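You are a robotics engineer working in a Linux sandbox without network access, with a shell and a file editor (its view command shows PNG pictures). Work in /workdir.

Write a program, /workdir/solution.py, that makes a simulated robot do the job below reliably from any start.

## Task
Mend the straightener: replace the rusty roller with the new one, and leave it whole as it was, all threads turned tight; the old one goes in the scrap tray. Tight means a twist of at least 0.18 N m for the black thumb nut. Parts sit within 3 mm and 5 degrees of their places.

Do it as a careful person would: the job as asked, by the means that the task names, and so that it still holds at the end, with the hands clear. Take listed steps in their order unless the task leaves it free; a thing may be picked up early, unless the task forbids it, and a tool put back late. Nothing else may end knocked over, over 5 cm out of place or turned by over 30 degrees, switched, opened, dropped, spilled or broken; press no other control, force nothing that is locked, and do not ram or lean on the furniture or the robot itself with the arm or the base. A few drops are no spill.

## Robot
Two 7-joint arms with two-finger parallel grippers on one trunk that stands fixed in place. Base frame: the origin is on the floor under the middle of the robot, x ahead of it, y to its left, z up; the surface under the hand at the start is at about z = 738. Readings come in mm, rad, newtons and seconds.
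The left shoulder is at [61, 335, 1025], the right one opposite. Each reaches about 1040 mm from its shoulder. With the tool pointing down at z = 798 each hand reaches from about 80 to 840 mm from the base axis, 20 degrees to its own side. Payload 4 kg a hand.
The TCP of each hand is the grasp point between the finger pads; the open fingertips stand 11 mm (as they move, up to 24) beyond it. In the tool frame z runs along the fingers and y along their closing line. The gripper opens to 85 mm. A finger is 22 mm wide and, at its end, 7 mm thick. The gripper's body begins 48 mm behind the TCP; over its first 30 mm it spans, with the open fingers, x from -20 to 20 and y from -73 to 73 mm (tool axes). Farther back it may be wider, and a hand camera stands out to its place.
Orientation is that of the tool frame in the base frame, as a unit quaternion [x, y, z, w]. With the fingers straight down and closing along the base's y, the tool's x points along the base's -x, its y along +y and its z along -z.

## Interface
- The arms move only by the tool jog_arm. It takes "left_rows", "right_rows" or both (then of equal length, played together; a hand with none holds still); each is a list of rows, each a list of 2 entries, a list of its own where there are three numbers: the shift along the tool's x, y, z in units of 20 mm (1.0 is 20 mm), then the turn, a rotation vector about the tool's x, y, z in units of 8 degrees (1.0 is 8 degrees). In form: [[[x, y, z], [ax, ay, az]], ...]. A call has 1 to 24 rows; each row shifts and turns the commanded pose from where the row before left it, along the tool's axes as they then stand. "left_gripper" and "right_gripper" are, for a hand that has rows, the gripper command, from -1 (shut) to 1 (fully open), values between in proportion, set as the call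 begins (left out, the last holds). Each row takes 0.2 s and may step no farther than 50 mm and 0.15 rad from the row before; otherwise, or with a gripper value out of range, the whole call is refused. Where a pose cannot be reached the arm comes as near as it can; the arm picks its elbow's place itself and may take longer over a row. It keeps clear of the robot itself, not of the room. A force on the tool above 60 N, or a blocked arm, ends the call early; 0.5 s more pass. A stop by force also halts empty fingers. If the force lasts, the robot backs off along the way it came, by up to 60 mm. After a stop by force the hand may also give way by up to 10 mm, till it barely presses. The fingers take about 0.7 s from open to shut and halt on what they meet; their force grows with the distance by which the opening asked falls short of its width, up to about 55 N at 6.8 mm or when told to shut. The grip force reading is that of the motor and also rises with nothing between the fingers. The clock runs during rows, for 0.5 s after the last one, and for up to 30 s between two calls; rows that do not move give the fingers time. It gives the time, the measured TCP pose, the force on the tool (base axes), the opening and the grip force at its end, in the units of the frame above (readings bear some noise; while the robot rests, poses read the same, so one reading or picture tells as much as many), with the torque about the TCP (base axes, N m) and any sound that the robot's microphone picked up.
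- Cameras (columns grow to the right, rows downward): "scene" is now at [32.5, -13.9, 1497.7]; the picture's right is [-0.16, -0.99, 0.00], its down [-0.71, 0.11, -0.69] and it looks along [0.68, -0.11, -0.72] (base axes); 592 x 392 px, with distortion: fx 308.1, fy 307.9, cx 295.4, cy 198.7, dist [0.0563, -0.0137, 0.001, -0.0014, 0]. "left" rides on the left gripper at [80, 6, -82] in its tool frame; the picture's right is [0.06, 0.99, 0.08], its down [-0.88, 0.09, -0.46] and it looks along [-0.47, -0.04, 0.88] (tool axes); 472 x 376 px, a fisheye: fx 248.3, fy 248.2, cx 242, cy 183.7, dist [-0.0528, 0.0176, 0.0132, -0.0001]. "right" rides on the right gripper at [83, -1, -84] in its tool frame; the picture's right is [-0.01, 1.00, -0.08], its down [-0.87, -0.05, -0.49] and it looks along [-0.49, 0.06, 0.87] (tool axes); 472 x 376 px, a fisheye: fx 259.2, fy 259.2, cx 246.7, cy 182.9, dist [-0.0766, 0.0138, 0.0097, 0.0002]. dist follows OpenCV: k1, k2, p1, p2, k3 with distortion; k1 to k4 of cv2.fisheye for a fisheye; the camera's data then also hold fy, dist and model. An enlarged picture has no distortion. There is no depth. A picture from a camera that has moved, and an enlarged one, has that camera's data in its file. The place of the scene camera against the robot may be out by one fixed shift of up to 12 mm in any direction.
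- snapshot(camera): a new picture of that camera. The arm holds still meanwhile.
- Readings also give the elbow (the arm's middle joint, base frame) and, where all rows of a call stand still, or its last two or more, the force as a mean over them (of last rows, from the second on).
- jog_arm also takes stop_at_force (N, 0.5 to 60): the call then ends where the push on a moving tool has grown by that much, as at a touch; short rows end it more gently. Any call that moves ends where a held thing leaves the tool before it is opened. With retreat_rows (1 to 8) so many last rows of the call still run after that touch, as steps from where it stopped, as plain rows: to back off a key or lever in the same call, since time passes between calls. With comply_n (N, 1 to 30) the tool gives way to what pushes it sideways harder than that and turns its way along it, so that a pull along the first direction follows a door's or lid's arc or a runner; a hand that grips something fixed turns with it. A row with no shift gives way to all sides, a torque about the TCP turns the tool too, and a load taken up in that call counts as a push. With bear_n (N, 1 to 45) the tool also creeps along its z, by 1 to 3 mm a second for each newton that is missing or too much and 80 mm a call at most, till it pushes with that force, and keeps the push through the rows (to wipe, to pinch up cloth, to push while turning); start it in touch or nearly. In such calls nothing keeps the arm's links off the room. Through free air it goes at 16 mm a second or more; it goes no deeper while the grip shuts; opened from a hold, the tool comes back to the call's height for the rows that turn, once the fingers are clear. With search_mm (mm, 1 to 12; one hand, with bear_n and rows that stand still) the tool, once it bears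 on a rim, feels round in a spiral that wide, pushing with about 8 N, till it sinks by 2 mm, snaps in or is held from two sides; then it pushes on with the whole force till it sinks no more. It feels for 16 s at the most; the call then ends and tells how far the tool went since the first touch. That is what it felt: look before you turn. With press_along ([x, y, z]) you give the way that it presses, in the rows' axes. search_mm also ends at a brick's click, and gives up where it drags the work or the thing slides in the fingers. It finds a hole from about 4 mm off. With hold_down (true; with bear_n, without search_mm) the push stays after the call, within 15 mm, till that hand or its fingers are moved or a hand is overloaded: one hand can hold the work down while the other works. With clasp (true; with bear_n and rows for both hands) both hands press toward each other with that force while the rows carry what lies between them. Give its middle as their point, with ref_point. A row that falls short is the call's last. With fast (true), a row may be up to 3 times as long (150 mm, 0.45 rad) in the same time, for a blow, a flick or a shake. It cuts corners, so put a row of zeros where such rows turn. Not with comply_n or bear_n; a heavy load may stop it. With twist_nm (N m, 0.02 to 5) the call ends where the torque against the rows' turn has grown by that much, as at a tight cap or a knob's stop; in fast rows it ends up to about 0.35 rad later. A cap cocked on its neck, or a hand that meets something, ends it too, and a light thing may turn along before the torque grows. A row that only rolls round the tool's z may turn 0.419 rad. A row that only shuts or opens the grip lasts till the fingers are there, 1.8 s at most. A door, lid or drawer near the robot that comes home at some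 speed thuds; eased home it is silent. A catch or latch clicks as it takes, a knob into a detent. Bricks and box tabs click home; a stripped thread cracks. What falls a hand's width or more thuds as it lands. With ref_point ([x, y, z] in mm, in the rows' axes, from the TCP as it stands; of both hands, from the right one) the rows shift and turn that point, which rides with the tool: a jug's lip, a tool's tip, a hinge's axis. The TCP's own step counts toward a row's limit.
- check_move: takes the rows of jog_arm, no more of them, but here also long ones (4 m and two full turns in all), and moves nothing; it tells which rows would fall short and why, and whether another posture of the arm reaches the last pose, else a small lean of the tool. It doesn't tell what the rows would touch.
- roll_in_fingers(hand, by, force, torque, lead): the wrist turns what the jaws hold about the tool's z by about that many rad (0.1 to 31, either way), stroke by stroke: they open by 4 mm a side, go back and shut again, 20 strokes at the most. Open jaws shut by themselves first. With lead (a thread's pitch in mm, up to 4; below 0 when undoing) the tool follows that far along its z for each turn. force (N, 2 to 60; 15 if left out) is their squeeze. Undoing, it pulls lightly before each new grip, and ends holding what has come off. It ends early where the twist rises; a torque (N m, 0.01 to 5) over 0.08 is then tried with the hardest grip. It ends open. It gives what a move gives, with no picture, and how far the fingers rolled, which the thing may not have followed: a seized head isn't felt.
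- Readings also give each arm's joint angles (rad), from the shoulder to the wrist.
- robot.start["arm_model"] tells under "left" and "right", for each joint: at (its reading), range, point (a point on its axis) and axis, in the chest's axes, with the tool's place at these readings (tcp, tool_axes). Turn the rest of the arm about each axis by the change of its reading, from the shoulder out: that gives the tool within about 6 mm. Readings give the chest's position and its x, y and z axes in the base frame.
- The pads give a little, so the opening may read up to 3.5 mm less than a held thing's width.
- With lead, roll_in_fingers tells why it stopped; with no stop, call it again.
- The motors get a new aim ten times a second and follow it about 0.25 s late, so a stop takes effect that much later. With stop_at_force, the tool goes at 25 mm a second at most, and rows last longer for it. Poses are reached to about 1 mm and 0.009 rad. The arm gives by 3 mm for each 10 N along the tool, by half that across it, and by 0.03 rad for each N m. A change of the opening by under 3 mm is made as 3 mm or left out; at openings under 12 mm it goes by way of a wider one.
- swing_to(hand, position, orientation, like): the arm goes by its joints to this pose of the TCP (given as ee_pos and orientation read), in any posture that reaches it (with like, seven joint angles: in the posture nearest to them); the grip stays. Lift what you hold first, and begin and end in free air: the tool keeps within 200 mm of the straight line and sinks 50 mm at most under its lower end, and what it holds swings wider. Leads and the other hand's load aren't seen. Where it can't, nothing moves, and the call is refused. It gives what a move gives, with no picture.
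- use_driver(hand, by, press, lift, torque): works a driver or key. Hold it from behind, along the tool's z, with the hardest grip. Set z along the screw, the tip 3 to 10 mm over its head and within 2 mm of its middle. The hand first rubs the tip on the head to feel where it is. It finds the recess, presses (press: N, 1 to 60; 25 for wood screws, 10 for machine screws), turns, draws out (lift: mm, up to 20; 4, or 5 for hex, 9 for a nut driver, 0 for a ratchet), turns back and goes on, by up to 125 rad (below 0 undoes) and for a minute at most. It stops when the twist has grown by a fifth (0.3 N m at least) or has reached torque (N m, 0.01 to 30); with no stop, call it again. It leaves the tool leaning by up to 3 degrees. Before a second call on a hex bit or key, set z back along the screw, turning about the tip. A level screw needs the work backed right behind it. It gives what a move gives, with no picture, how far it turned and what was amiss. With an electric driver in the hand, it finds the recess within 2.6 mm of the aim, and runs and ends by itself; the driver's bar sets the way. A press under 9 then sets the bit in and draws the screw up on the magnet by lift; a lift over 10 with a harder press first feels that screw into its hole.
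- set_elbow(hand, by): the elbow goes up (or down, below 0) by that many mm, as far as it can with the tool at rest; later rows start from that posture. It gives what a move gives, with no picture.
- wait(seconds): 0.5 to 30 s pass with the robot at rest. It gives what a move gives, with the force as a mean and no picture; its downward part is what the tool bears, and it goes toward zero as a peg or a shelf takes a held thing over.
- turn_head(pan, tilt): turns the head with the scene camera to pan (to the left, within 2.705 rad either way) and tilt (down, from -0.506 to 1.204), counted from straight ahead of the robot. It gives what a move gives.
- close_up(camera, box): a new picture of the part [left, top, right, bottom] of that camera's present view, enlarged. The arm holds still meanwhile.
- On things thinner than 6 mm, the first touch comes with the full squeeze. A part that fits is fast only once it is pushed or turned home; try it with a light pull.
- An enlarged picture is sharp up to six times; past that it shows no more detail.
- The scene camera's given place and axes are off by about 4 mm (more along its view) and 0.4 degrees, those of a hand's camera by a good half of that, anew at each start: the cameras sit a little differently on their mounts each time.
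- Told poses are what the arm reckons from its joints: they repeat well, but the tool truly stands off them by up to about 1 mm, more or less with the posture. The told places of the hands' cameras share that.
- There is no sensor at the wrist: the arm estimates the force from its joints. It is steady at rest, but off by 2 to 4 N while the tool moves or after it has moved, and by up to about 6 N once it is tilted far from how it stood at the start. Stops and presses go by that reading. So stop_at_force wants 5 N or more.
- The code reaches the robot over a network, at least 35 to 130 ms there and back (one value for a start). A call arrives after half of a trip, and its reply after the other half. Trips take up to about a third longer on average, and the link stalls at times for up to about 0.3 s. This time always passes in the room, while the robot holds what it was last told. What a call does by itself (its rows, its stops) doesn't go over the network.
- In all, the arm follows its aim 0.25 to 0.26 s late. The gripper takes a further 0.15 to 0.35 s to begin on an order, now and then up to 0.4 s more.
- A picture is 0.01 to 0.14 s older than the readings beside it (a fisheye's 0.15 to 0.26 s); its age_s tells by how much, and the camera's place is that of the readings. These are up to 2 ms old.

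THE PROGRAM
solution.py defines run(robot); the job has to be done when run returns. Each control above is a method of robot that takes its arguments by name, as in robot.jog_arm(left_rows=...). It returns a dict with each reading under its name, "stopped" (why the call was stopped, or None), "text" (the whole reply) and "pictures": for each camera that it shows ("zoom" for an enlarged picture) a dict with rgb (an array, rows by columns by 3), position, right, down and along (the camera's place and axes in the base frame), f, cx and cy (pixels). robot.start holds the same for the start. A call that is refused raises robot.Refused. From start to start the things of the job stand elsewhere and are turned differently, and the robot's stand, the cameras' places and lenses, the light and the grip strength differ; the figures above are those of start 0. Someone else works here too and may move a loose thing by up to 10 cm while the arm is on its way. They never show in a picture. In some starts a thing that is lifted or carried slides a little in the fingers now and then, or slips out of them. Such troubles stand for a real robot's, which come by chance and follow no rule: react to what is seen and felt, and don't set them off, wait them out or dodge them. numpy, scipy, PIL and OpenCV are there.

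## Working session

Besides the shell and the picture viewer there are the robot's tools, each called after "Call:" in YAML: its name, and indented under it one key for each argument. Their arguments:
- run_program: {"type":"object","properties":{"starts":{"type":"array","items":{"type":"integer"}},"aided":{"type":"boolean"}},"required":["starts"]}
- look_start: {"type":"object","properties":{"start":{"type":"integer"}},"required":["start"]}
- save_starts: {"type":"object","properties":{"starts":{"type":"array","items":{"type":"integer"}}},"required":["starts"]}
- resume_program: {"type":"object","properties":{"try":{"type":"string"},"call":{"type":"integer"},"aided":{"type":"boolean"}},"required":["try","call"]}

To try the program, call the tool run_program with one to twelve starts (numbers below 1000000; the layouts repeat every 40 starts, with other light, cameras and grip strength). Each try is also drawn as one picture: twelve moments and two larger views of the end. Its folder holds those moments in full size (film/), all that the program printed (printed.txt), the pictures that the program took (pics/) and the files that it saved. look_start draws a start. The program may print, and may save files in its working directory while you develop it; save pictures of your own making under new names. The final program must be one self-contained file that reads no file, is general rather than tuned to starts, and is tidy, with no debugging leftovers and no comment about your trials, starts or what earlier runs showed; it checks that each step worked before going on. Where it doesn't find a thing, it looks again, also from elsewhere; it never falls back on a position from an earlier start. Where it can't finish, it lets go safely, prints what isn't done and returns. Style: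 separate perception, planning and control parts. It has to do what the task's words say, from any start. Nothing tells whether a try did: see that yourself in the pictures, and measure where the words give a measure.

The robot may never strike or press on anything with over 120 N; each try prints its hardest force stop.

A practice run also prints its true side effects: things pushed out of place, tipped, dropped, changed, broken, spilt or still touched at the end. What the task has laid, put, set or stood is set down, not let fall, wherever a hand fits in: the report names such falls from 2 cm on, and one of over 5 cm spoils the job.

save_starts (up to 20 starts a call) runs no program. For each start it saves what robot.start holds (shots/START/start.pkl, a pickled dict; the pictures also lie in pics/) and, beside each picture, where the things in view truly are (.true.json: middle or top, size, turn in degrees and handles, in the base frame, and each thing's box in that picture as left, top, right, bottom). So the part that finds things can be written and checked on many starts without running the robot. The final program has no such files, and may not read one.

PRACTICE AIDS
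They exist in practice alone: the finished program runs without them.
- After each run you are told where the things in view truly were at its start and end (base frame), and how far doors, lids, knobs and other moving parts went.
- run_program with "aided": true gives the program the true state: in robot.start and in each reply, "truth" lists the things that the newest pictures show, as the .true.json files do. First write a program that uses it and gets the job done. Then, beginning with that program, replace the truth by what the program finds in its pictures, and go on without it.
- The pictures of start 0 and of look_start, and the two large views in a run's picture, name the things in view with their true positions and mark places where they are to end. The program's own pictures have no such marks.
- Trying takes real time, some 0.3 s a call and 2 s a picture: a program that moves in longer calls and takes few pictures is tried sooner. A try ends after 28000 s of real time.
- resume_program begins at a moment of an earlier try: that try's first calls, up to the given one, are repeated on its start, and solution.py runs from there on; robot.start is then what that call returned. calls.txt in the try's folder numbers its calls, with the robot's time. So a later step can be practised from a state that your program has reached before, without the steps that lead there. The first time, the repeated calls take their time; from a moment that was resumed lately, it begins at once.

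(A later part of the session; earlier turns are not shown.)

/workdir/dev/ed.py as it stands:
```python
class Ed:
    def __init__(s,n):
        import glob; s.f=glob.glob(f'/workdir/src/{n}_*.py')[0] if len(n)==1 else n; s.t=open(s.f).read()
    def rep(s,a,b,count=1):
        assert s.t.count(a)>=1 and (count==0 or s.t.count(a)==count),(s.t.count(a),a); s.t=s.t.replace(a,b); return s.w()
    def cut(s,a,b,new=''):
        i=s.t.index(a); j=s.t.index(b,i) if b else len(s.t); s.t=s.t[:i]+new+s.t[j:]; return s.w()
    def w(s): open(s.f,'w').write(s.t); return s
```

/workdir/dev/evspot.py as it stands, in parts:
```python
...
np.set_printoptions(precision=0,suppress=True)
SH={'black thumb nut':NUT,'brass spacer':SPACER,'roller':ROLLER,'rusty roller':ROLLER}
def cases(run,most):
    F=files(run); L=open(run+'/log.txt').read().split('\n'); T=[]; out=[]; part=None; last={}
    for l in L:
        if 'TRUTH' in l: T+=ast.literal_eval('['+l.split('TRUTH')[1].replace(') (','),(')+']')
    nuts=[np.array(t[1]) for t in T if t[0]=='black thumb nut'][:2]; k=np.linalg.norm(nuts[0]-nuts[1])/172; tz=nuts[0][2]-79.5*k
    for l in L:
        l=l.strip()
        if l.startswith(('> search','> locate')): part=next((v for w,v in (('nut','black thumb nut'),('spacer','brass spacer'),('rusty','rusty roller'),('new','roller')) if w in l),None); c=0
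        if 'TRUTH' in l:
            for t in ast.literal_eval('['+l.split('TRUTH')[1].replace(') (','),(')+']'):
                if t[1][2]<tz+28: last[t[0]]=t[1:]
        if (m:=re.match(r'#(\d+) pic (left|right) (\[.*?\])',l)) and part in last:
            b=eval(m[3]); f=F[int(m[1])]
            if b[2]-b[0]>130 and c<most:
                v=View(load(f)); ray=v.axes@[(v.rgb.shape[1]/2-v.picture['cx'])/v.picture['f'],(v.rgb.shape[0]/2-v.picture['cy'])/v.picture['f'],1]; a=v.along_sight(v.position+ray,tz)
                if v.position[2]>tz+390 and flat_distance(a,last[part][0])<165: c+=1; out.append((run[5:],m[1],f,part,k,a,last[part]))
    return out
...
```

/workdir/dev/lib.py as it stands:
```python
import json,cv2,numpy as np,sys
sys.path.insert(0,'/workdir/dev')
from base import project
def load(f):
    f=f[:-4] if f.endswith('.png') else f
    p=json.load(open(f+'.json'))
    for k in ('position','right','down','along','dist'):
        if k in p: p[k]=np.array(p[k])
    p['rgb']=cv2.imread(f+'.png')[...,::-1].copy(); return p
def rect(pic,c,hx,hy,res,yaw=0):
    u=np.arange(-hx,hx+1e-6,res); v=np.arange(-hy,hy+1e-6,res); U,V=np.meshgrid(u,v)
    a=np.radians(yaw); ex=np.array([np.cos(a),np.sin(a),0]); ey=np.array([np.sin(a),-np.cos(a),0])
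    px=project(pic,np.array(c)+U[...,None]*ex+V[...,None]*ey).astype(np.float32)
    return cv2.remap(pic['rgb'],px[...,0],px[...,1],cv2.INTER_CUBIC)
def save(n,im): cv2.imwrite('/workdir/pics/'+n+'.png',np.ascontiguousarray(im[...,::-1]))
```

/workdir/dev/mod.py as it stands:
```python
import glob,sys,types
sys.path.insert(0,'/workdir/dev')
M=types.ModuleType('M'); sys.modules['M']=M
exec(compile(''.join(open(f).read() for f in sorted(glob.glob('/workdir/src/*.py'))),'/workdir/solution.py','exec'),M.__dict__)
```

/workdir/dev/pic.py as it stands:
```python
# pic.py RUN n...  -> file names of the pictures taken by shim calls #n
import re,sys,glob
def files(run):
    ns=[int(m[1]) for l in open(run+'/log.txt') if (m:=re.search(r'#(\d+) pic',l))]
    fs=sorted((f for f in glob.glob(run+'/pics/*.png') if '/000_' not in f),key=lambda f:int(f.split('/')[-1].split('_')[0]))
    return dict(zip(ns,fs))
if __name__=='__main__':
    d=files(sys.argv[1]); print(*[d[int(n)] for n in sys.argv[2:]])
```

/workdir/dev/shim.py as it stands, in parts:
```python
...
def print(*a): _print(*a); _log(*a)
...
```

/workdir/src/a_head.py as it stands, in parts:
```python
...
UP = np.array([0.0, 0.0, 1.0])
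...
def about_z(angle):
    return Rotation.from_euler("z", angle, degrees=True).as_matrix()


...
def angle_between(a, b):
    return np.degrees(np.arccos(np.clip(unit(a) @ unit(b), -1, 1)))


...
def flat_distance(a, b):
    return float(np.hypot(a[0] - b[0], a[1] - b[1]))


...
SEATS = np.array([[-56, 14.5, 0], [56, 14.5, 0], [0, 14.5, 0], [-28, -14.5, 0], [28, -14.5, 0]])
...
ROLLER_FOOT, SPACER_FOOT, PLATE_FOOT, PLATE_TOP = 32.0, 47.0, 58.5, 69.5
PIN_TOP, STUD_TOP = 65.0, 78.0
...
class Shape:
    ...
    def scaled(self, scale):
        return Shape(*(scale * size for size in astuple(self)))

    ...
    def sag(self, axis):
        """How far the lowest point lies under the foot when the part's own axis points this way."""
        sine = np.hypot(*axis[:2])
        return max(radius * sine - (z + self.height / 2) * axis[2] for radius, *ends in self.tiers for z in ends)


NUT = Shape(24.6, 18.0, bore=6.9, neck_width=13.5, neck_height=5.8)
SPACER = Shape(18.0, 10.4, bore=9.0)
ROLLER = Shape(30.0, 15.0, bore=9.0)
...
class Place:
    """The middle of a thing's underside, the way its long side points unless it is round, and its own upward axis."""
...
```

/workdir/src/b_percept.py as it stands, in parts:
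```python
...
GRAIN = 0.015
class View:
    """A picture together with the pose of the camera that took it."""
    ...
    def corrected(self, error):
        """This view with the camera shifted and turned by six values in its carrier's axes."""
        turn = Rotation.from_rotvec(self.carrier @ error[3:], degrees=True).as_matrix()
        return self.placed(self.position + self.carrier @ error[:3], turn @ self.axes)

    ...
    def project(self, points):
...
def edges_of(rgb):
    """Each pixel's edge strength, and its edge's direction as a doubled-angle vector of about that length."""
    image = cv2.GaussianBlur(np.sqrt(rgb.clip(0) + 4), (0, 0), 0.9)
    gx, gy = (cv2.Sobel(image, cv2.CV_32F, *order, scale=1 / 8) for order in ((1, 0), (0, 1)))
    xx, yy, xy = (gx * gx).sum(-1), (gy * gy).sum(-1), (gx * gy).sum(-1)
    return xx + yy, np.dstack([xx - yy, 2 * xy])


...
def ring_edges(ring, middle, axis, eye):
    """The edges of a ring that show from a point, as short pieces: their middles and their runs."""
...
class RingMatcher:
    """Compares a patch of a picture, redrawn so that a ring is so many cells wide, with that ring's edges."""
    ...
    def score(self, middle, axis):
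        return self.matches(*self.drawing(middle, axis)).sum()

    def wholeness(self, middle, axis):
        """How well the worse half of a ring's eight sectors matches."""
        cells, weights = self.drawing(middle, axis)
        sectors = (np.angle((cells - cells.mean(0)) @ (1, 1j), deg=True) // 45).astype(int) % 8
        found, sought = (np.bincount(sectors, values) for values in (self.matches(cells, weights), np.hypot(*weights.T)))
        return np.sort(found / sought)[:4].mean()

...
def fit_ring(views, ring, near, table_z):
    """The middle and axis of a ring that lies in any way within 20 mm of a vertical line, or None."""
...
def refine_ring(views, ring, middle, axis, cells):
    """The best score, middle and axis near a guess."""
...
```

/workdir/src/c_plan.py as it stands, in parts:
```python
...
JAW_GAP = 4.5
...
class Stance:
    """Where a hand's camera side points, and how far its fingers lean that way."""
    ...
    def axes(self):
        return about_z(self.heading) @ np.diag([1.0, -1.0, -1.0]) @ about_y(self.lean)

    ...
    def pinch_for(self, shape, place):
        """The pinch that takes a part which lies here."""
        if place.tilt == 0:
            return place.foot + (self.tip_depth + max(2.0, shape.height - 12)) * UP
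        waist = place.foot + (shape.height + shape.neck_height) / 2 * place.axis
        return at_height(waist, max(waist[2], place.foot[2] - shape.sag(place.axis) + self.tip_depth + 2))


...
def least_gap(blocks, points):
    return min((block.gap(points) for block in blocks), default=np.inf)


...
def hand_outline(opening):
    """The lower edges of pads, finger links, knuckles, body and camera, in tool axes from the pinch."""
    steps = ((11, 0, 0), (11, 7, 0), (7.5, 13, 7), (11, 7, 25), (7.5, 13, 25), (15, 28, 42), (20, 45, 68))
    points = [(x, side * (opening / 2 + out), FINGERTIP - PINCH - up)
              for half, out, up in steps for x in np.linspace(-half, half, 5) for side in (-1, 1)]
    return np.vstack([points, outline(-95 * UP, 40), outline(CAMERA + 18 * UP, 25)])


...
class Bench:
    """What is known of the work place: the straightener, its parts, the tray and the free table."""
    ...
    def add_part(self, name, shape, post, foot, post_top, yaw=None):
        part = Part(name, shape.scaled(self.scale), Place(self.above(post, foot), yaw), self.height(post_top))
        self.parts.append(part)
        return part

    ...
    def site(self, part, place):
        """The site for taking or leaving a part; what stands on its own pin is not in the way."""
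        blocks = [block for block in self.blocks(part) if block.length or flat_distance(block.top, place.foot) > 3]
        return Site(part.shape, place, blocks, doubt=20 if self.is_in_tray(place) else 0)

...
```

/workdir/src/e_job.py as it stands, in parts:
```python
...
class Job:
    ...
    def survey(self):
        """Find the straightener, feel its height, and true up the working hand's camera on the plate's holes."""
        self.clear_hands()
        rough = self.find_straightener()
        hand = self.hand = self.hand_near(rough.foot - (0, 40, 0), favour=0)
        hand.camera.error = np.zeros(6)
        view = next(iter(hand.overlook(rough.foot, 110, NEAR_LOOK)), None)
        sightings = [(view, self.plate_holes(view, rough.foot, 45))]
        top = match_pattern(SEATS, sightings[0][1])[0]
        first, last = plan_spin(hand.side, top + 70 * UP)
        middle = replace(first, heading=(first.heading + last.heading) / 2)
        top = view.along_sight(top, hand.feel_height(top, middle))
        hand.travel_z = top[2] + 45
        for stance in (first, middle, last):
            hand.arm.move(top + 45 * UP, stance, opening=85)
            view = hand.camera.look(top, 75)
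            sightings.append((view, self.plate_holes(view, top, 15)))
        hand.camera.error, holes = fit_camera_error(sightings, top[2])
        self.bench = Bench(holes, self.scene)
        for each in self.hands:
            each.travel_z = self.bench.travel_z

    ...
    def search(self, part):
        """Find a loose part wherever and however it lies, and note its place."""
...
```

```bash
cd /workdir && sed -n 178,288p runs/020_start18/log.txt | grep -v wholeness | grep -v " mv " | cut -c1-230 | head -50
cat > /tmp/gap.py <<'E'
from mod import M
from M import *
class T:
    def __init__(s,*a): pass
M.BareTable=T
for k in (0.9,0.93,0.96,1,1.04,1.08):
    holes=np.array([589,20,745+69.5*k])+k*SEATS@about_z(-86).T
    out=[]
    for i in range(5):
        b=Bench(holes,None); b.tray=Place(np.array([700,300,770.]),0)
        b.plate.place=Place(np.array([300,0,745.]),0)
        for n in b.nuts: n.place=Place(np.array([200,0,745.]))
        r=b.add_part('r',ROLLER,b.pins[i],ROLLER_FOOT,PIN_TOP); site=b.site(r,r.seat); hand=hand_outline(r.shape.width+2*JAW_GAP)
        g=[(least_gap(site.blocks,Stance(h).pinch_for(r.shape,r.seat)+hand@Stance(h).axes.T),h+86) for h in np.arange(-86,94,1)]
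        good=[h for x,h in g if x>1.5]
        out.append('%.1f@%d n=%d'%(*max(g),len(good)))
    print(k,out)
E
dev/py /tmp/gap.py
```

```text
CHAOS drop top plate at 0.77 [492.  13. 857.]
   !! ['heard: thud']
     #122 265s jaws 47 w 47.3 0.0 F [ 0.6 -0.2  0.2] Tz -0.06 -0.03 
     #123 267s jaws 0 w 0.0 65.4 F [ 0.6 -0.2  0.1] Tz -0.03 -0.01 
While trying to take the top plate off: dropped
 > clear_hands 
  > give_up_hold right
   #124 268s jaws 0 w 0.0 65.5 F [ 0.6 -0.1  0.1] Tz -0.01 -0.03 
   #125 269s jaws 0 w 0.0 65.5 F [ 0.7 -0.1  0.1] Tz -0.03 -0.02 
   > let_go right P([491.68  13.14 745.84],-86.33)
    #126 270s jaws 50 w 50.4 0.1 F [ 0.7 -0.2  0.1] Tz -0.02 -0.01 
 > take_off top plate
  > make_ready top plate right
   > locate top plate right
    > inspect right plate P([588.4   19.78 800.27],-86.33) 3
     #131 pic right [123, 12, 320, 209] TRUTH ('yellow top plate', (492.0, 15.0, 752.0), -87.0, 0)
     = find_part view plate [588.4, 19.78, 800.27] 5 -> [] (0.1s)
    > search top plate
     #134 pic right [136, 26, 311, 200] 
     #137 pic right [210, 60, 323, 173] 
     #140 pic right [124, 61, 238, 175] 
       = crossing_of_sights [[view,[501.6, 72.12, 785.84]],[view,[508.79, 64.38, 785.84]]] -> [500.61, 67.95, 758.15] (0.0s)
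       = crossing_of_sights [[view,[507.1, -24.74, 785.84]],[view,[514.38, -32.7, 785.84]]] -> [506.4, -35.67, 757.39] (0.0s)
       = crossing_of_sights [[view,[504.36, 23.7, 785.84]],[view,[511.55, 15.82, 785.84]]] -> [503.49, 16.18, 757.81] (0.0s)
       = crossing_of_sights [[view,[477.86, 46.47, 785.84]],[view,[485.02, 38.65, 785.84]]] -> [475.24, 40.54, 758.03] (0.0s)
       = crossing_of_sights [[view,[480.63, -1.99, 785.84]],[view,[487.76, -9.91, 785.84]]] -> [478.13, -11.26, 757.81] (0.0s)
      = fit_plate [view,view] plate [496.31, 20.0, 785.84] -> [[490.09, 15.4, 752.72],-86.80,[-0.01, 0.01, -1.0]] (0.3s)
     = fit_part [view,view] plate [496.31, 20.0, 785.84] 745.84 -> P([490.09  15.4  745.84],-86.8) (0.3s)
    > inspect right plate P([490.09  15.4  745.84],-86.8) 15
     #143 pic right [116, 3, 327, 214] 
     = find_part view plate [490.09, 15.4, 745.84] 17 -> [P([491.14  14.37 745.84],-86.73)] (0.1s)
    = inspect  -> P([491.14  14.37 745.84],-86.73) (0.1s)
   > level_stances right top plate [P([491.14  14.37 745.84],-86.73)] [0,3,6,9,12,16,20,25,30]
   = level_stances  -> [S(93,0)] (0.0s)
  = make_ready  -> [S(93,0)] (0.7s)
= attempt  -> True (0.9s)
> attempt find the rusty roller 
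 > find_rust 
  #146 pic right [128, 16, 317, 206] 
= attempt  -> True (0.0s)
> attempt find the new roller 
 > search new roller
  #149 pic right [138, 25, 313, 200] 
  #152 pic right [231, 77, 309, 156] 
  #155 pic right [140, 81, 219, 160] 
   = fit_ring [view,view] roller [608.94, -153.8, 739.24] 745.84 -> [[611.31, -154.11, 752.76],[0.16, 0.27, 0.95]] (2.4s)
  = fit_part [view,view] roller [608.94, -153.8, 739.24] 745.84 -> P([ 610.23 -155.99  750.18],None,tilt 18 to 60) (2.4s)
= attempt  -> True (5.8s)
> attempt take its spacer off 
 > take_off spacer
0.9 ['5.5@168 n=22', '5.5@12 n=22', '1.6@90 n=1', '1.6@90 n=1', '1.6@90 n=1']
0.93 ['6.1@168 n=24', '6.1@12 n=24', '2.0@90 n=3', '2.0@90 n=3', '2.0@90 n=3']
0.96 ['6.6@168 n=26', '6.6@12 n=26', '2.5@90 n=6', '2.5@90 n=6', '2.5@90 n=6']
1 ['7.4@168 n=28', '7.4@12 n=28', '3.1@90 n=10', '3.1@90 n=10', '3.1@90 n=10']
1.04 ['8.1@168 n=31', '8.1@12 n=31', '3.7@90 n=18', '3.7@90 n=18', '3.7@90 n=18']
1.08 ['8.8@168 n=33', '8.8@12 n=33', '4.3@90 n=22', '4.3@90 n=22', '4.3@90 n=22']
```

```bash
cd /workdir && cat > dev/mkfit.py <<'E'
# collect all fit_ring calls of runs into /workdir/dev/fits.pkl
from mod import M
from M import *
from pic import files
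import re,ast,sys,pickle
SH={'nut':(NUT,'black thumb nut'),'spacer':(SPACER,'brass spacer'),'roller':(ROLLER,'roller')}
out=[]
for run in sys.argv[1:]:
    F=files(run); L=open(run+'/log.txt').read().split('\n'); T=[]
    for l in L:
        if 'TRUTH' in l: T+=ast.literal_eval('['+l.split('TRUTH')[1].replace(') (','),(')+']')
    nuts=[np.array(t[1]) for t in T if t[0]=='black thumb nut'][:2]; k=np.linalg.norm(nuts[0]-nuts[1])/172
    err={}; pics=[]; st=None; T=[]; lastside=None
    for l in L:
        l=l.strip()
        if 'TRUTH' in l: T+=ast.literal_eval('['+l.split('TRUTH')[1].replace(') (','),(')+']')
        if m:=re.match(r'#\d+ \d+s mv .*? S\((.*?),(.*?)\)',l): st=(float(m[1]),float(m[2]))
        if m:=re.match(r'#(\d+) pic (left|right)',l): pics.append((F[int(m[1])],st,err.get(m[2],np.zeros(6)),int(m[1]))); lastside=m[2]
        if l.startswith('= fit_camera_error'): err[lastside]=np.array(eval(re.search(r'-> \[(\[.*?\])',l)[1]))
        if m:=re.match(r'= fit_ring \[view,view\] (\w+) (\[.*?\]) ([\d.]+)',l):
            near=np.array(eval(m[2])); tz=float(m[3])
            close=[t for t in T if flat_distance(t[1],near)<24 and SH[m[1]][1] in t[0]]
            other=[t for t in T if flat_distance(t[1],near)<24 and SH[m[1]][1] not in t[0]]
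            out.append(dict(run=run[5:],pics=pics[-2:],kind=m[1],k=k,near=near,tz=tz,true=close[-1] if close else None,other=other[-1][0] if other else None))
# drop repeats
keep=[]
for c in out:
    if not any(d['run']==c['run'] and d['kind']==c['kind'] and np.linalg.norm(d['near']-c['near'])<2 and d['true']==c['true'] for d in keep): keep.append(c)
pickle.dump(keep,open('/workdir/dev/fits.pkl','wb')); print(len(out),len(keep),sum(c['true'] is not None for c in keep))
for i,c in enumerate(keep): print(i,c['run'],c['pics'][1][3],c['kind'],c['near'].round(),c['true'] and (c['true'][1],c['true'][3]),c['other'] or '')
E
dev/py dev/mkfit.py runs/019* runs/020* | head -150
```

```text
137 125 38
0 019_start10 142 nut [492.  28. 746.] ((494.0, 30.0, 743.0), 0) 
1 019_start10 174 nut [495.  30. 746.] ((497.0, 33.0, 743.0), 0) 
2 019_start10 207 nut [501.  28. 746.] ((502.0, 30.0, 743.0), 0) 
3 019_start10 239 nut [538.  51. 746.] ((537.0, 48.0, 743.0), 180) 
4 019_start10 264 nut [329. 100. 746.] None 
5 019_start10 270 nut [327.  74. 746.] None 
6 019_start10 280 nut [ 652. -232.  808.] None roller
7 019_start10 286 nut [ 696. -197.  808.] None 
8 019_start10 295 nut [ 635. -224.  808.] None roller
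9 019_start10 301 nut [ 650. -185.  808.] None 
10 019_start10 310 nut [527.  47. 746.] ((537.0, 48.0, 743.0), 180) 
11 019_start10 316 nut [683. 107. 746.] None 
12 019_start10 325 nut [674.  46. 746.] None 
13 019_start10 332 nut [329. 106. 746.] None 
14 019_start10 342 nut [710.  32. 808.] ((700.0, 13.0, 812.0), 0) 
15 019_start10 348 nut [ 715. -186.  746.] None 
16 019_start10 364 nut [729. 230. 746.] None 
17 019_start10 370 nut [717. 200. 746.] None 
18 019_start10 379 nut [635. 198. 746.] None 
19 019_start10 385 nut [656. 262. 808.] None 
20 019_start10 395 nut [ 629. -751.  778.] None 
21 019_start10 401 nut [ 583. -742.  808.] None 
22 019_start10 410 nut [ 494. -729.  778.] None 
23 019_start10 416 nut [ 628. -731.  746.] None 
24 019_start10 426 nut [841. 571. 778.] None 
25 019_start10 432 nut [810. 573. 778.] None 
26 019_start10 441 nut [670. 583. 746.] None 
27 019_start10 447 nut [477. 604. 746.] None 
28 019_start12 124 nut [ 577. -172.  812.] None roller
29 019_start12 130 nut [ 482. -114.  750.] ((480.0, -117.0, 747.0), 0) 
30 019_start12 169 nut [ 491. -104.  782.] ((482.0, -111.0, 747.0), 0) 
31 019_start12 200 nut [ 577. -169.  812.] None roller
32 019_start12 206 nut [ 491. -103.  782.] ((485.0, -111.0, 747.0), 0) 
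33 019_start12 244 nut [ 491. -104.  750.] ((489.0, -107.0, 747.0), 0) 
34 019_start8 99 nut [507. -65. 759.] ((504.0, -68.0, 755.0), 180) 
35 019_start8 125 nut [479. -66. 791.] ((470.0, -72.0, 757.0), 47) 
36 019_start8 170 nut [485. -72. 791.] ((475.0, -81.0, 755.0), 0) 
37 019_start8 203 nut [477. -85. 759.] ((477.0, -84.0, 755.0), 0) 
38 019_start8 235 nut [514. -71. 759.] ((504.0, -68.0, 755.0), 180) 
39 019_start8 261 nut [479. -66. 791.] ((470.0, -72.0, 757.0), 47) 
40 019_start9 119 nut [446. -59. 786.] ((438.0, -67.0, 751.0), 0) 
41 019_start9 152 nut [460. -72. 754.] ((457.0, -74.0, 755.0), 90) 
42 019_start9 197 nut [448. -69. 754.] ((447.0, -72.0, 751.0), 0) 
43 019_start9 229 nut [449. -67. 754.] ((449.0, -69.0, 751.0), 0) 
44 020_start17 151 nut [642. -46. 816.] None roller
45 020_start18 155 roller [ 609. -154.  739.] ((614.0, -153.0, 754.0), 0) 
46 020_start18 182 spacer [533.  37. 754.] ((535.0, 37.0, 752.0), 180) 
47 020_start19 102 nut [560. -60. 752.] ((564.0, -60.0, 751.0), 0) 
48 020_start19 189 roller [ 903. -325.  747.] None 
49 020_start19 198 roller [ 539. -426.  749.] ((541.0, -426.0, 749.0), 0) 
50 020_start19 226 spacer [ 574. -106.  744.] ((577.0, -107.0, 747.0), 180) 
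51 020_start19 297 roller [ 628. -813.  784.] None 
52 020_start19 347 roller [608.  85. 815.] None 
53 020_start19 361 roller [ 630. -814.  781.] None 
54 020_start19 390 roller [ 349. -185.  784.] None 
55 020_start19 423 roller [ 629. -813.  786.] None 
56 020_start19 475 roller [669.  61. 822.] None 
57 020_start19 537 roller [674.  63. 803.] None 
58 020_start19 546 roller [ 597. -809.  785.] None 
59 020_start20 97 nut [473.  30. 787.] ((470.0, 22.0, 756.0), 90) 
60 020_start20 186 nut [ 519. -209.  815.] None roller
61 020_start20 192 nut [ 352. -164.  754.] ((353.0, -164.0, 755.0), 47) 
62 020_start21 133 nut [515.  30. 746.] ((516.0, 31.0, 744.0), 0) 
63 020_start21 216 nut [ 615. -119.  736.] ((616.0, -119.0, 746.0), 47) 
64 020_start21 222 nut [ 599. -157.  809.] None roller
65 020_start22 209 nut [ 664. -213.  820.] None roller
66 020_start22 215 nut [ 454. -123.  756.] ((455.0, -124.0, 759.0), 90) 
67 020_start22 224 nut [ 672. -227.  820.] None roller
68 020_start22 230 nut [ 493. -195.  764.] None 
69 020_start22 248 nut [576. -95. 761.] None 
70 020_start22 254 nut [496.  47. 759.] None 
71 020_start22 263 nut [ 458. -114.  765.] ((455.0, -124.0, 759.0), 90) 
72 020_start22 269 nut [ 388. -110.  767.] None 
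73 020_start22 278 nut [ 676. -208.  817.] None roller
74 020_start22 284 nut [593. -68. 762.] None 
75 020_start22 293 nut [ 492. -506.  765.] None 
76 020_start22 306 nut [703. 142. 766.] None 
77 020_start22 312 nut [589. 168. 825.] None 
78 020_start22 321 nut [573. 144. 762.] None 
79 020_start22 331 nut [ 730. -724.  832.] None 
80 020_start22 337 nut [ 497. -689.  759.] None 
81 020_start22 346 nut [ 289. -650.  764.] None 
82 020_start22 372 nut [ 457. -123.  761.] ((455.0, -124.0, 759.0), 90) 
83 020_start22 381 nut [ 673. -228.  822.] None roller
84 020_start23 133 nut [627. -87. 807.] None roller
85 020_start23 139 nut [659. -40. 746.] ((660.0, -41.0, 741.0), 0) 
86 020_start23 234 nut [ 630. -116.  807.] None roller
87 020_start23 240 nut [702. -92. 726.] None 
88 020_start23 249 nut [ 717. -250.  798.] None 
89 020_start23 255 nut [ 527. -248.  753.] None 
90 020_start23 264 nut [ 467. -140.  752.] ((465.0, -137.0, 745.0), 90) 
91 020_start23 273 nut [624. -84. 800.] None roller
92 020_start23 279 nut [877. -61. 726.] None 
93 020_start23 288 nut [613. -73. 806.] None roller
94 020_start23 294 nut [ 468. -130.  748.] ((465.0, -137.0, 745.0), 90) 
95 020_start23 303 nut [ 894. -149.  803.] None 
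96 020_start23 309 nut [921. -39. 747.] None 
97 020_start23 318 nut [ 846. -469.  803.] None 
98 020_start23 338 nut [ 565. -783.  768.] None 
99 020_start23 344 nut [ 647. -799.  768.] None 
100 020_start23 353 nut [ 585. -825.  795.] None 
101 020_start23 367 nut [539. 551. 845.] None 
102 020_start23 380 nut [ 630. -116.  809.] None roller
103 020_start23 386 nut [ 657. -260.  737.] None 
104 020_start23 395 nut [ 858. -188.  775.] None 
105 020_start23 404 nut [ 468. -140.  754.] ((465.0, -137.0, 745.0), 90) 
106 020_start23 410 nut [ 319. -189.  742.] None 
107 020_start23 425 nut [703. -51. 778.] None 
108 020_start23 455 nut [ 630. -100.  783.] None roller
109 020_start24 116 nut [ 541. -164.  783.] None roller
110 020_start24 122 nut [515.  23. 752.] ((513.0, 19.0, 752.0), 90) 
111 020_start24 131 nut [ 740. -256.  851.] None 
112 020_start24 137 nut [602. -85. 749.] None 
113 020_start24 146 nut [ 534. -187.  806.] None roller
114 020_start24 152 nut [278. -65. 783.] None 
115 020_start24 161 nut [515.  23. 749.] ((513.0, 19.0, 752.0), 90) 
116 020_start24 176 nut [259.  25. 749.] None 
117 020_start24 185 nut [796.  54. 767.] None 
118 020_start24 191 nut [573. -80. 810.] None 
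119 020_start24 207 nut [480. 145. 751.] None 
120 020_start24 216 nut [489. 169. 815.] None 
121 020_start24 226 nut [ 445. -688.  758.] None 
122 020_start24 235 nut [ 472. -746.  784.] None 
123 020_start24 241 nut [ 574. -769.  798.] None 
124 020_start24 271 nut [ 561. -191.  810.] None 
```

```bash
cd /workdir && cat > dev/evfit.py <<'E'
from mod import M
from M import *
from lib import load,save
import pickle,sys,time
from multiprocessing import Pool
C=pickle.load(open('/workdir/dev/fits.pkl','rb'))
SH={'nut':NUT,'spacer':SPACER,'roller':ROLLER}
def views(c): return [View(load(f),Stance(*st).axes).corrected(e) for f,st,e,n in c['pics']]
def tile(c,v,middle=None,axis=None,size=150):
    ring=SH[c['kind']].scaled(c['k']); ctr=middle if middle is not None else c['near']
    p=v.project(ctr); r=abs(v.project(ctr+np.array([22,0,0]))-p); r=np.hypot(*r); s=size/2/r
    im=cv2.warpAffine(v.rgb.astype(np.uint8),np.array([[s,0,size/2-s*p[0]],[0,s,size/2-s*p[1]]]),(size,size),flags=cv2.INTER_CUBIC)
    im=(255*(im/255.)**0.7).astype(np.uint8)
    if axis is not None:
        for q in (v.project(ring_edges(ring,middle,axis,v.position)[0])-p)*s+size/2: cv2.circle(im,(int(q[0]),int(q[1])),0,(255,0,0))
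    return im
E
cat > /tmp/a.py <<'E'
from evfit import *
rows=[]
for i in (3,34,35,41,59,61,63,66,90,110,85,44):
    c=C[i]; V=views(c); m=np.array(c['true'][1]) if c['true'] else None
    t=np.vstack([tile(c,v,m,size=200) for v in V]); cv2.putText(t,str(i),(3,14),0,0.5,(255,255,0)); rows.append(t)
save('f1',np.vstack([np.hstack(rows[:6]),np.hstack(rows[6:])]))
E
dev/py /tmp/a.py
```

```text
(no output)
```

View /workdir/pics/f1.png

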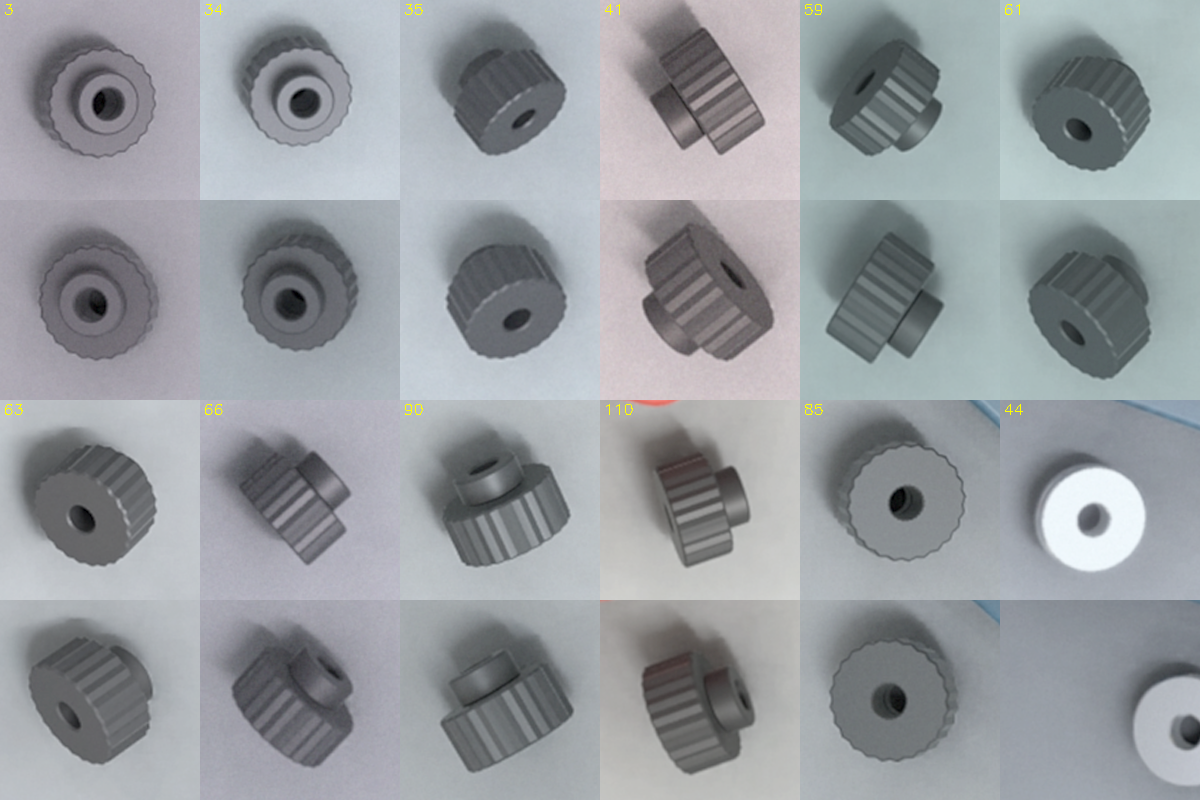

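```bash
cd /workdir && dev/py - <<'E'
from ed import Ed
b=Ed('b')
b.rep('''    wholeness = np.mean([RingMatcher(view, ring, middle, 0, 40).wholeness(middle, axis) for view in views])
    return (middle, axis) if wholeness > 0.38 else None''','''    wholeness = min(RingMatcher(view, ring, middle, 0, 56).wholeness(middle, axis) for view in views)
    return (middle, axis) if wholeness > WHOLE else None''')
b.rep("GRAIN = 0.015\n","GRAIN, WHOLE = 0.015, 0.3\n")
E
cat > /tmp/b.py <<'E'
from evfit import *
M.WHOLE=-9
def ev(i):
    c=C[i]; V=views(c); ring=SH[c['kind']].scaled(c['k'])
    return fit_ring(V,ring,c['near'],c['tz'])
if __name__=='__main__':
    cv2.setNumThreads(1)
    R=Pool(2).map(ev,range(len(C))); pickle.dump(R,open('/tmp/R.pkl','wb'))
E
time OMP_NUM_THREADS=1 dev/py /tmp/b.py
cat > /tmp/c.py <<'E'
from evfit import *
R=pickle.load(open('/tmp/R.pkl','rb'))
def plain(m):
    s,d=edges_of(m.top.rgb); m.crests=1.3*cv2.GaussianBlur(d*(m.top.shown/(cv2.dilate(s,np.ones((3,3)))+GRAIN))[...,None],(0,0),0.6); return m
T=[];F=[];tiles=[]
for i,(c,(mid,ax)) in enumerate(zip(C,R)):
    V=views(c); ring=SH[c['kind']].scaled(c['k'])
    w=[min(f(RingMatcher(v,ring,mid,0,n)).wholeness(mid,ax) for v in V) for f in (lambda m:m,plain) for n in (28,40,56)]
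    w+=[min(f(RingMatcher(v,ring,mid,0,n)).score(mid,ax) for v in V) for f in (lambda m:m,plain) for n in (40,56)]
    if c['true']:
        T.append(w); print(i,c['kind'],c['true'][3],round(angle_between(ax,UP)),(mid-c['true'][1]).round(),np.round(w,2))
        if c['true'][3]%180 or c['kind']!='nut':
            t=np.vstack([tile(c,v,mid,ax,130) for v in V]); cv2.putText(t,str(i),(3,14),0,0.5,(255,255,0)); tiles.append(t)
    else: F.append(w+[i])
F=np.array(F); print('true min',np.min(T,0).round(2))
for j in range(10): o=np.argsort(-F[:,j])[:5]; print(j,F[o,j].round(2),F[o,-1])
tiles+=[tiles[0]*0]*(-len(tiles)%9); save('f2',np.vstack([np.hstack(tiles[j:j+9]) for j in range(0,len(tiles),9)]))
E
dev/py /tmp/c.py
```

```text
0 nut 0 6 [-0. -0.  0.] [0.41 0.37 0.35 0.47 0.47 0.44 0.75 0.72 0.82 0.79]
1 nut 0 5 [-0. -0.  1.] [0.44 0.41 0.35 0.48 0.5  0.44 0.77 0.74 0.84 0.82]
2 nut 0 5 [-0.  1. -0.] [0.42 0.41 0.37 0.48 0.49 0.45 0.78 0.76 0.84 0.84]
3 nut 180 11 [-2.  1. -4.] [0.37 0.28 0.22 0.52 0.46 0.46 0.71 0.62 0.87 0.78]
10 nut 180 178 [-32. -14.  62.] [-0.02 -0.02 -0.01 -0.04 -0.03 -0.01  0.05  0.05  0.06  0.05]
14 nut 0 102 [  4.  28. -44.] [0.05 0.03 0.02 0.11 0.11 0.1  0.34 0.32 0.52 0.48]
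29 nut 0 6 [ 1.  1. -0.] [0.42 0.43 0.43 0.57 0.57 0.53 0.85 0.8  0.97 0.92]
30 nut 0 6 [ 1.  1. -0.] [0.41 0.45 0.42 0.59 0.59 0.54 0.84 0.79 0.97 0.92]
32 nut 0 5 [ 1.  1. -0.] [0.41 0.44 0.4  0.57 0.56 0.53 0.85 0.8  0.98 0.92]
33 nut 0 6 [1. 1. 0.] [0.43 0.45 0.43 0.57 0.57 0.55 0.86 0.8  0.98 0.93]
34 nut 180 178 [ 1.  1. -1.] [0.35 0.4  0.43 0.5  0.57 0.57 0.79 0.85 1.11 1.1 ]
35 nut 47 47 [2. 1. 0.] [0.43 0.39 0.33 0.54 0.49 0.41 0.85 0.79 0.91 0.86]
36 nut 0 5 [ 1.  2. -1.] [0.46 0.49 0.48 0.62 0.62 0.59 0.89 0.85 1.01 0.97]
37 nut 0 5 [ 1.  1. -0.] [0.48 0.47 0.42 0.62 0.6  0.56 0.87 0.82 0.98 0.94]
38 nut 180 178 [ 8. -6.  0.] [0.36 0.39 0.42 0.51 0.57 0.58 0.79 0.85 1.11 1.11]
39 nut 47 47 [ 1.  1. -0.] [0.44 0.43 0.37 0.55 0.53 0.46 0.87 0.82 0.94 0.9 ]
40 nut 0 4 [0. 0. 1.] [0.46 0.47 0.39 0.62 0.63 0.53 0.89 0.82 1.03 0.94]
41 nut 90 90 [0. 0. 1.] [0.43 0.47 0.49 0.46 0.49 0.52 0.75 0.78 0.79 0.83]
42 nut 0 4 [0. 0. 0.] [0.46 0.48 0.39 0.62 0.61 0.54 0.87 0.8  1.   0.92]
43 nut 0 5 [-1. -0. -0.] [0.48 0.46 0.43 0.62 0.61 0.54 0.85 0.81 0.99 0.9 ]
45 roller 0 18 [-3. -1. -1.] [0.34 0.3  0.26 0.49 0.49 0.46 0.6  0.52 0.84 0.8 ]
46 spacer 180 13 [-1.  2.  1.] [0.44 0.42 0.34 0.62 0.57 0.52 0.81 0.69 1.07 1.03]
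47 nut 0 6 [-1.  1.  1.] [0.43 0.42 0.42 0.52 0.54 0.52 0.79 0.76 0.9  0.88]
49 roller 0 17 [-3.  1. -0.] [0.42 0.38 0.33 0.59 0.57 0.5  0.7  0.61 0.93 0.84]
50 spacer 180 15 [-4.  1.  2.] [0.47 0.43 0.38 0.63 0.6  0.56 0.81 0.72 1.05 1.  ]
59 nut 90 90 [-2.  1.  2.] [0.38 0.44 0.44 0.37 0.49 0.47 0.72 0.7  0.79 0.78]
61 nut 47 46 [-1. -0. -1.] [0.46 0.42 0.35 0.56 0.51 0.45 0.8  0.76 0.88 0.85]
62 nut 0 5 [ 1. -0.  0.] [0.42 0.36 0.33 0.49 0.47 0.44 0.7  0.64 0.83 0.77]
63 nut 47 50 [ 1. -0. -0.] [0.22 0.19 0.13 0.33 0.3  0.21 0.45 0.4  0.57 0.49]
66 nut 90 92 [ 0. -0. -1.] [0.27 0.32 0.32 0.31 0.36 0.38 0.66 0.58 0.71 0.73]
71 nut 90 90 [ 0. -0. -1.] [0.22 0.33 0.36 0.26 0.35 0.42 0.68 0.64 0.7  0.78]
82 nut 90 91 [ 0. -0. -1.] [0.28 0.33 0.36 0.31 0.37 0.41 0.67 0.61 0.67 0.75]
85 nut 0 2 [-0.  1.  1.] [0.46 0.43 0.39 0.52 0.55 0.54 0.84 0.79 0.94 0.9 ]
90 nut 90 90 [-1. -0.  0.] [0.2  0.28 0.3  0.25 0.32 0.38 0.64 0.61 0.67 0.74]
94 nut 90 90 [-1. -0.  1.] [0.2  0.25 0.29 0.24 0.3  0.36 0.62 0.62 0.67 0.72]
105 nut 90 89 [-1. -0. -1.] [0.23 0.27 0.28 0.26 0.31 0.38 0.66 0.61 0.68 0.75]
110 nut 90 91 [-0. -1.  1.] [0.22 0.31 0.35 0.35 0.42 0.45 0.6  0.65 0.66 0.72]
115 nut 90 90 [-0. -1.  0.] [0.24 0.32 0.37 0.36 0.42 0.47 0.59 0.65 0.66 0.73]
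true min [-0.02 -0.02 -0.01 -0.04 -0.03 -0.01  0.05  0.05  0.06  0.05]
0 [0.28 0.16 0.16 0.14 0.13] [111.  48. 122.  12. 123.]
1 [0.28 0.17 0.16 0.15 0.14] [111. 122.  97. 123.  48.]
2 [0.23 0.21 0.16 0.14 0.12] [111.  97. 122. 123.  48.]
3 [0.28 0.23 0.19 0.18 0.18] [111.  18.   7.  48.  97.]
4 [0.29 0.22 0.21 0.19 0.19] [111.  18.   7. 123.  88.]
5 [0.26 0.22 0.21 0.21 0.19] [111.  18.   7. 123.  97.]
6 [0.71 0.62 0.5  0.41 0.4 ] [ 97. 111.  48.  17.  88.]
7 [0.68 0.53 0.44 0.39 0.39] [ 97. 111.  48.  17.  77.]
8 [0.78 0.73 0.71 0.66 0.66] [ 97. 111.  88.  16.  77.]
9 [0.79 0.72 0.67 0.66 0.65] [ 97.  88. 111.  77.  16.]
real	4m21.302s
user	8m32.762s
sys	0m0.202s
```

View /workdir/pics/f2.png

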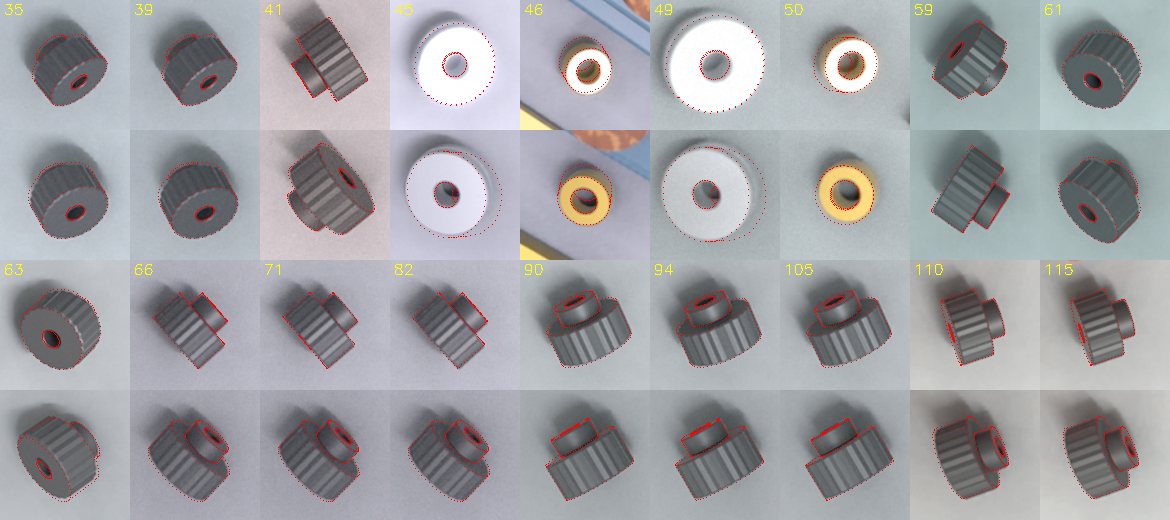

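```bash
cd /workdir && cat > /tmp/d.py <<'E'
from evfit import *
R=pickle.load(open('/tmp/R.pkl','rb'))
import os
if os.environ.get('PLAIN'):
    _i=RingMatcher.__init__
    def init(m,*a):
        _i(m,*a); s,d=edges_of(m.top.rgb); m.crests=1.3*cv2.GaussianBlur(d*(m.top.shown/(cv2.dilate(s,np.ones((3,3)))+GRAIN))[...,None],(0,0),0.6)
    RingMatcher.__init__=init
def ev(i):
    c=C[i]; mid,ax=R[i]; V=views(c); ring=SH[c['kind']].scaled(c['k']); out=[]
    for m,a in ((mid,ax),(mid+ring.neck_height*ax,-ax)):
        s,m,a=refine_ring(V,ring,m,a,28)
        s,m,a=refine_ring(V,ring,m,a,56)
        per=[refine_ring([v],ring,m,a,56) for v in V]
        w=[RingMatcher(v,ring,p[1],0,56).wholeness(*p[1:]) for v,p in zip(V,per)]
        out.append('t%3d z%3d s %.2f per %.2f w %.2f'%(angle_between(a,UP),m[2]-ring.height/2*a[2]-ring.sag(a)-c['tz'],s,sum(p[0] for p in per),min(w)))
    return f"{i} {c['kind']} {c['true'] and c['true'][3]} "+' | '.join(out)
if __name__=='__main__':
    cv2.setNumThreads(1)
    for s in Pool(2).imap(ev,[0,3,29,34,35,40,41,47,59,61,62,63,66,85,90,94,110,111,97,122,123,48,18,7,88,12,17]): print(s)
E
OMP_NUM_THREADS=1 dev/py /tmp/d.py > /tmp/d1.txt; PLAIN=1 OMP_NUM_THREADS=1 dev/py /tmp/d.py > /tmp/d2.txt; paste /tmp/d1.txt <(cut -d' ' -f4- /tmp/d2.txt)
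```

```text
0 nut 0 t  5 z  0 s 1.52 per 1.60 w 0.42 | t172 z  4 s 0.97 per 1.04 w 0.24	t  6 z  0 s 1.67 per 1.80 w 0.51 | t171 z  5 s 1.16 per 1.22 w 0.28
3 nut 180 t 11 z -4 s 1.29 per 1.38 w 0.21 | t178 z  1 s 1.61 per 1.63 w 0.39	t 11 z -4 s 1.66 per 1.77 w 0.45 | t178 z  0 s 2.11 per 2.16 w 0.55
29 nut 0 t  5 z  0 s 1.63 per 1.72 w 0.42 | t174 z  4 s 1.06 per 1.14 w 0.26	t  6 z  0 s 1.87 per 1.97 w 0.55 | t173 z  3 s 1.28 per 1.35 w 0.32
34 nut 180 t177 z -1 s 1.73 per 1.76 w 0.44 | t  5 z -7 s 1.42 per 1.51 w 0.47	t176 z -2 s 2.27 per 2.28 w 0.60 | t  6 z -6 s 1.76 per 1.88 w 0.62
35 nut 47 t 46 z  0 s 1.73 per 1.78 w 0.34 | t132 z  0 s 0.99 per 0.99 w 0.02	t 46 z  0 s 1.90 per 1.92 w 0.42 | t132 z  0 s 1.13 per 1.21 w 0.22
40 nut 0 t  4 z  0 s 1.69 per 1.82 w 0.49 | t175 z  5 s 1.02 per 1.10 w 0.26	t  5 z  0 s 1.92 per 2.05 w 0.63 | t173 z  5 s 1.31 per 1.38 w 0.33
41 nut 90 t 90 z  0 s 1.75 per 1.77 w 0.50 | t 90 z  0 s 1.14 per 1.16 w 0.11	t 90 z  0 s 1.78 per 1.79 w 0.52 | t 90 z  0 s 1.17 per 1.19 w 0.20
47 nut 0 t  6 z  2 s 1.57 per 1.71 w 0.45 | t173 z  7 s 0.93 per 1.06 w 0.27	t  6 z  2 s 1.82 per 1.95 w 0.57 | t172 z  7 s 1.21 per 1.32 w 0.33
59 nut 90 t 89 z  2 s 1.68 per 1.76 w 0.51 | t 91 z  1 s 1.14 per 1.16 w 0.13	t 90 z  1 s 1.74 per 1.76 w 0.48 | t 92 z  1 s 1.37 per 1.41 w 0.28
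61 nut 47 t 46 z  0 s 1.59 per 1.66 w 0.45 | t133 z  0 s 0.89 per 0.99 w 0.12	t 46 z  0 s 1.77 per 1.84 w 0.56 | t133 z  0 s 1.05 per 1.15 w 0.18
62 nut 0 t  5 z  0 s 1.41 per 1.68 w 0.45 | t174 z  5 s 0.93 per 1.11 w 0.26	t  5 z  0 s 1.65 per 1.88 w 0.55 | t171 z  4 s 1.14 per 1.30 w 0.31
63 nut 47 t 49 z  0 s 1.17 per 1.58 w 0.44 | t127 z  1 s 0.69 per 0.95 w 0.13	t 49 z -1 s 1.42 per 1.76 w 0.55 | t131 z  0 s 0.96 per 1.14 w 0.22
66 nut 90 t 91 z -1 s 1.42 per 1.60 w 0.38 | t 89 z -1 s 0.97 per 1.10 w 0.21	t 89 z -1 s 1.54 per 1.70 w 0.44 | t 89 z -3 s 1.11 per 1.15 w 0.25
85 nut 0 t  1 z  0 s 1.61 per 1.69 w 0.46 | t174 z  4 s 1.09 per 1.13 w 0.23	t  1 z  0 s 1.82 per 1.87 w 0.55 | t174 z  4 s 1.34 per 1.37 w 0.33
90 nut 90 t 90 z  0 s 1.26 per 1.32 w 0.29 | t 88 z  0 s 1.05 per 1.07 w 0.25	t 90 z  0 s 1.51 per 1.54 w 0.37 | t 88 z  0 s 1.23 per 1.27 w 0.33
94 nut 90 t 89 z  0 s 1.26 per 1.33 w 0.29 | t 90 z  0 s 1.02 per 1.04 w 0.25	t 90 z  0 s 1.53 per 1.55 w 0.34 | t 89 z  0 s 1.24 per 1.26 w 0.32
110 nut 90 t 90 z  1 s 1.33 per 1.41 w 0.40 | t 85 z  1 s 0.92 per 0.93 w 0.10	t 90 z  1 s 1.54 per 1.61 w 0.48 | t 85 z  1 s 1.05 per 1.06 w 0.13
111 nut None t 87 z 37 s 1.22 per 1.31 w 0.23 | t 94 z 39 s 1.09 per 1.24 w 0.07	t 86 z 36 s 1.48 per 1.53 w 0.25 | t 94 z 38 s 1.35 per 1.47 w 0.14
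97 nut None t 85 z 32 s 1.40 per 1.54 w 0.19 | t 94 z 36 s 0.84 per 1.16 w -0.04	t 85 z 31 s 1.55 per 1.70 w 0.18 | t 95 z 42 s 1.27 per 1.47 w 0.04
122 nut None t 83 z 65 s 0.96 per 1.13 w 0.16 | t 98 z 64 s 0.82 per 0.87 w 0.01	t 84 z 65 s 1.30 per 1.40 w 0.18 | t 98 z 64 s 1.04 per 1.15 w 0.01
123 nut None t 94 z-19 s 0.93 per 1.01 w 0.15 | t 82 z-25 s 0.85 per 0.89 w 0.07	t 94 z-19 s 1.18 per 1.49 w 0.27 | t 82 z-26 s 1.13 per 1.20 w 0.04
48 roller None t 84 z-18 s 1.11 per 1.25 w 0.09 | t 95 z-17 s 1.11 per 1.24 w 0.07	t 84 z-18 s 1.32 per 1.45 w 0.15 | t 95 z-18 s 1.33 per 1.44 w 0.14
18 nut None t105 z 43 s 0.66 per 0.83 w 0.14 | t 78 z 58 s 0.72 per 0.91 w -0.03	t102 z 26 s 1.51 per 1.57 w 0.27 | t 77 z 57 s 1.20 per 1.32 w -0.14
7 nut None t169 z-10 s 0.83 per 0.86 w 0.14 | t 10 z-20 s 0.33 per 0.45 w 0.01	t168 z-10 s 1.22 per 1.25 w 0.22 | t 15 z -3 s 0.71 per 0.74 w 0.01
88 nut None t 89 z 45 s 0.98 per 1.22 w 0.09 | t 88 z 36 s 0.89 per 0.94 w 0.10	t 89 z 44 s 1.48 per 1.76 w 0.20 | t 88 z 39 s 1.33 per 1.35 w 0.19
12 nut None t 82 z  0 s 0.77 per 0.81 w 0.12 | t 97 z -1 s 0.61 per 0.89 w -0.05	t 82 z -6 s 1.32 per 1.39 w 0.15 | t 97 z  0 s 1.00 per 1.44 w -0.08
17 nut None t 89 z 14 s 0.79 per 0.95 w -0.04 | t 91 z 11 s 0.59 per 0.70 w 0.03	t 89 z 14 s 1.07 per 1.20 w -0.24 | t 90 z 18 s 0.93 per 1.08 w 0.16
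```

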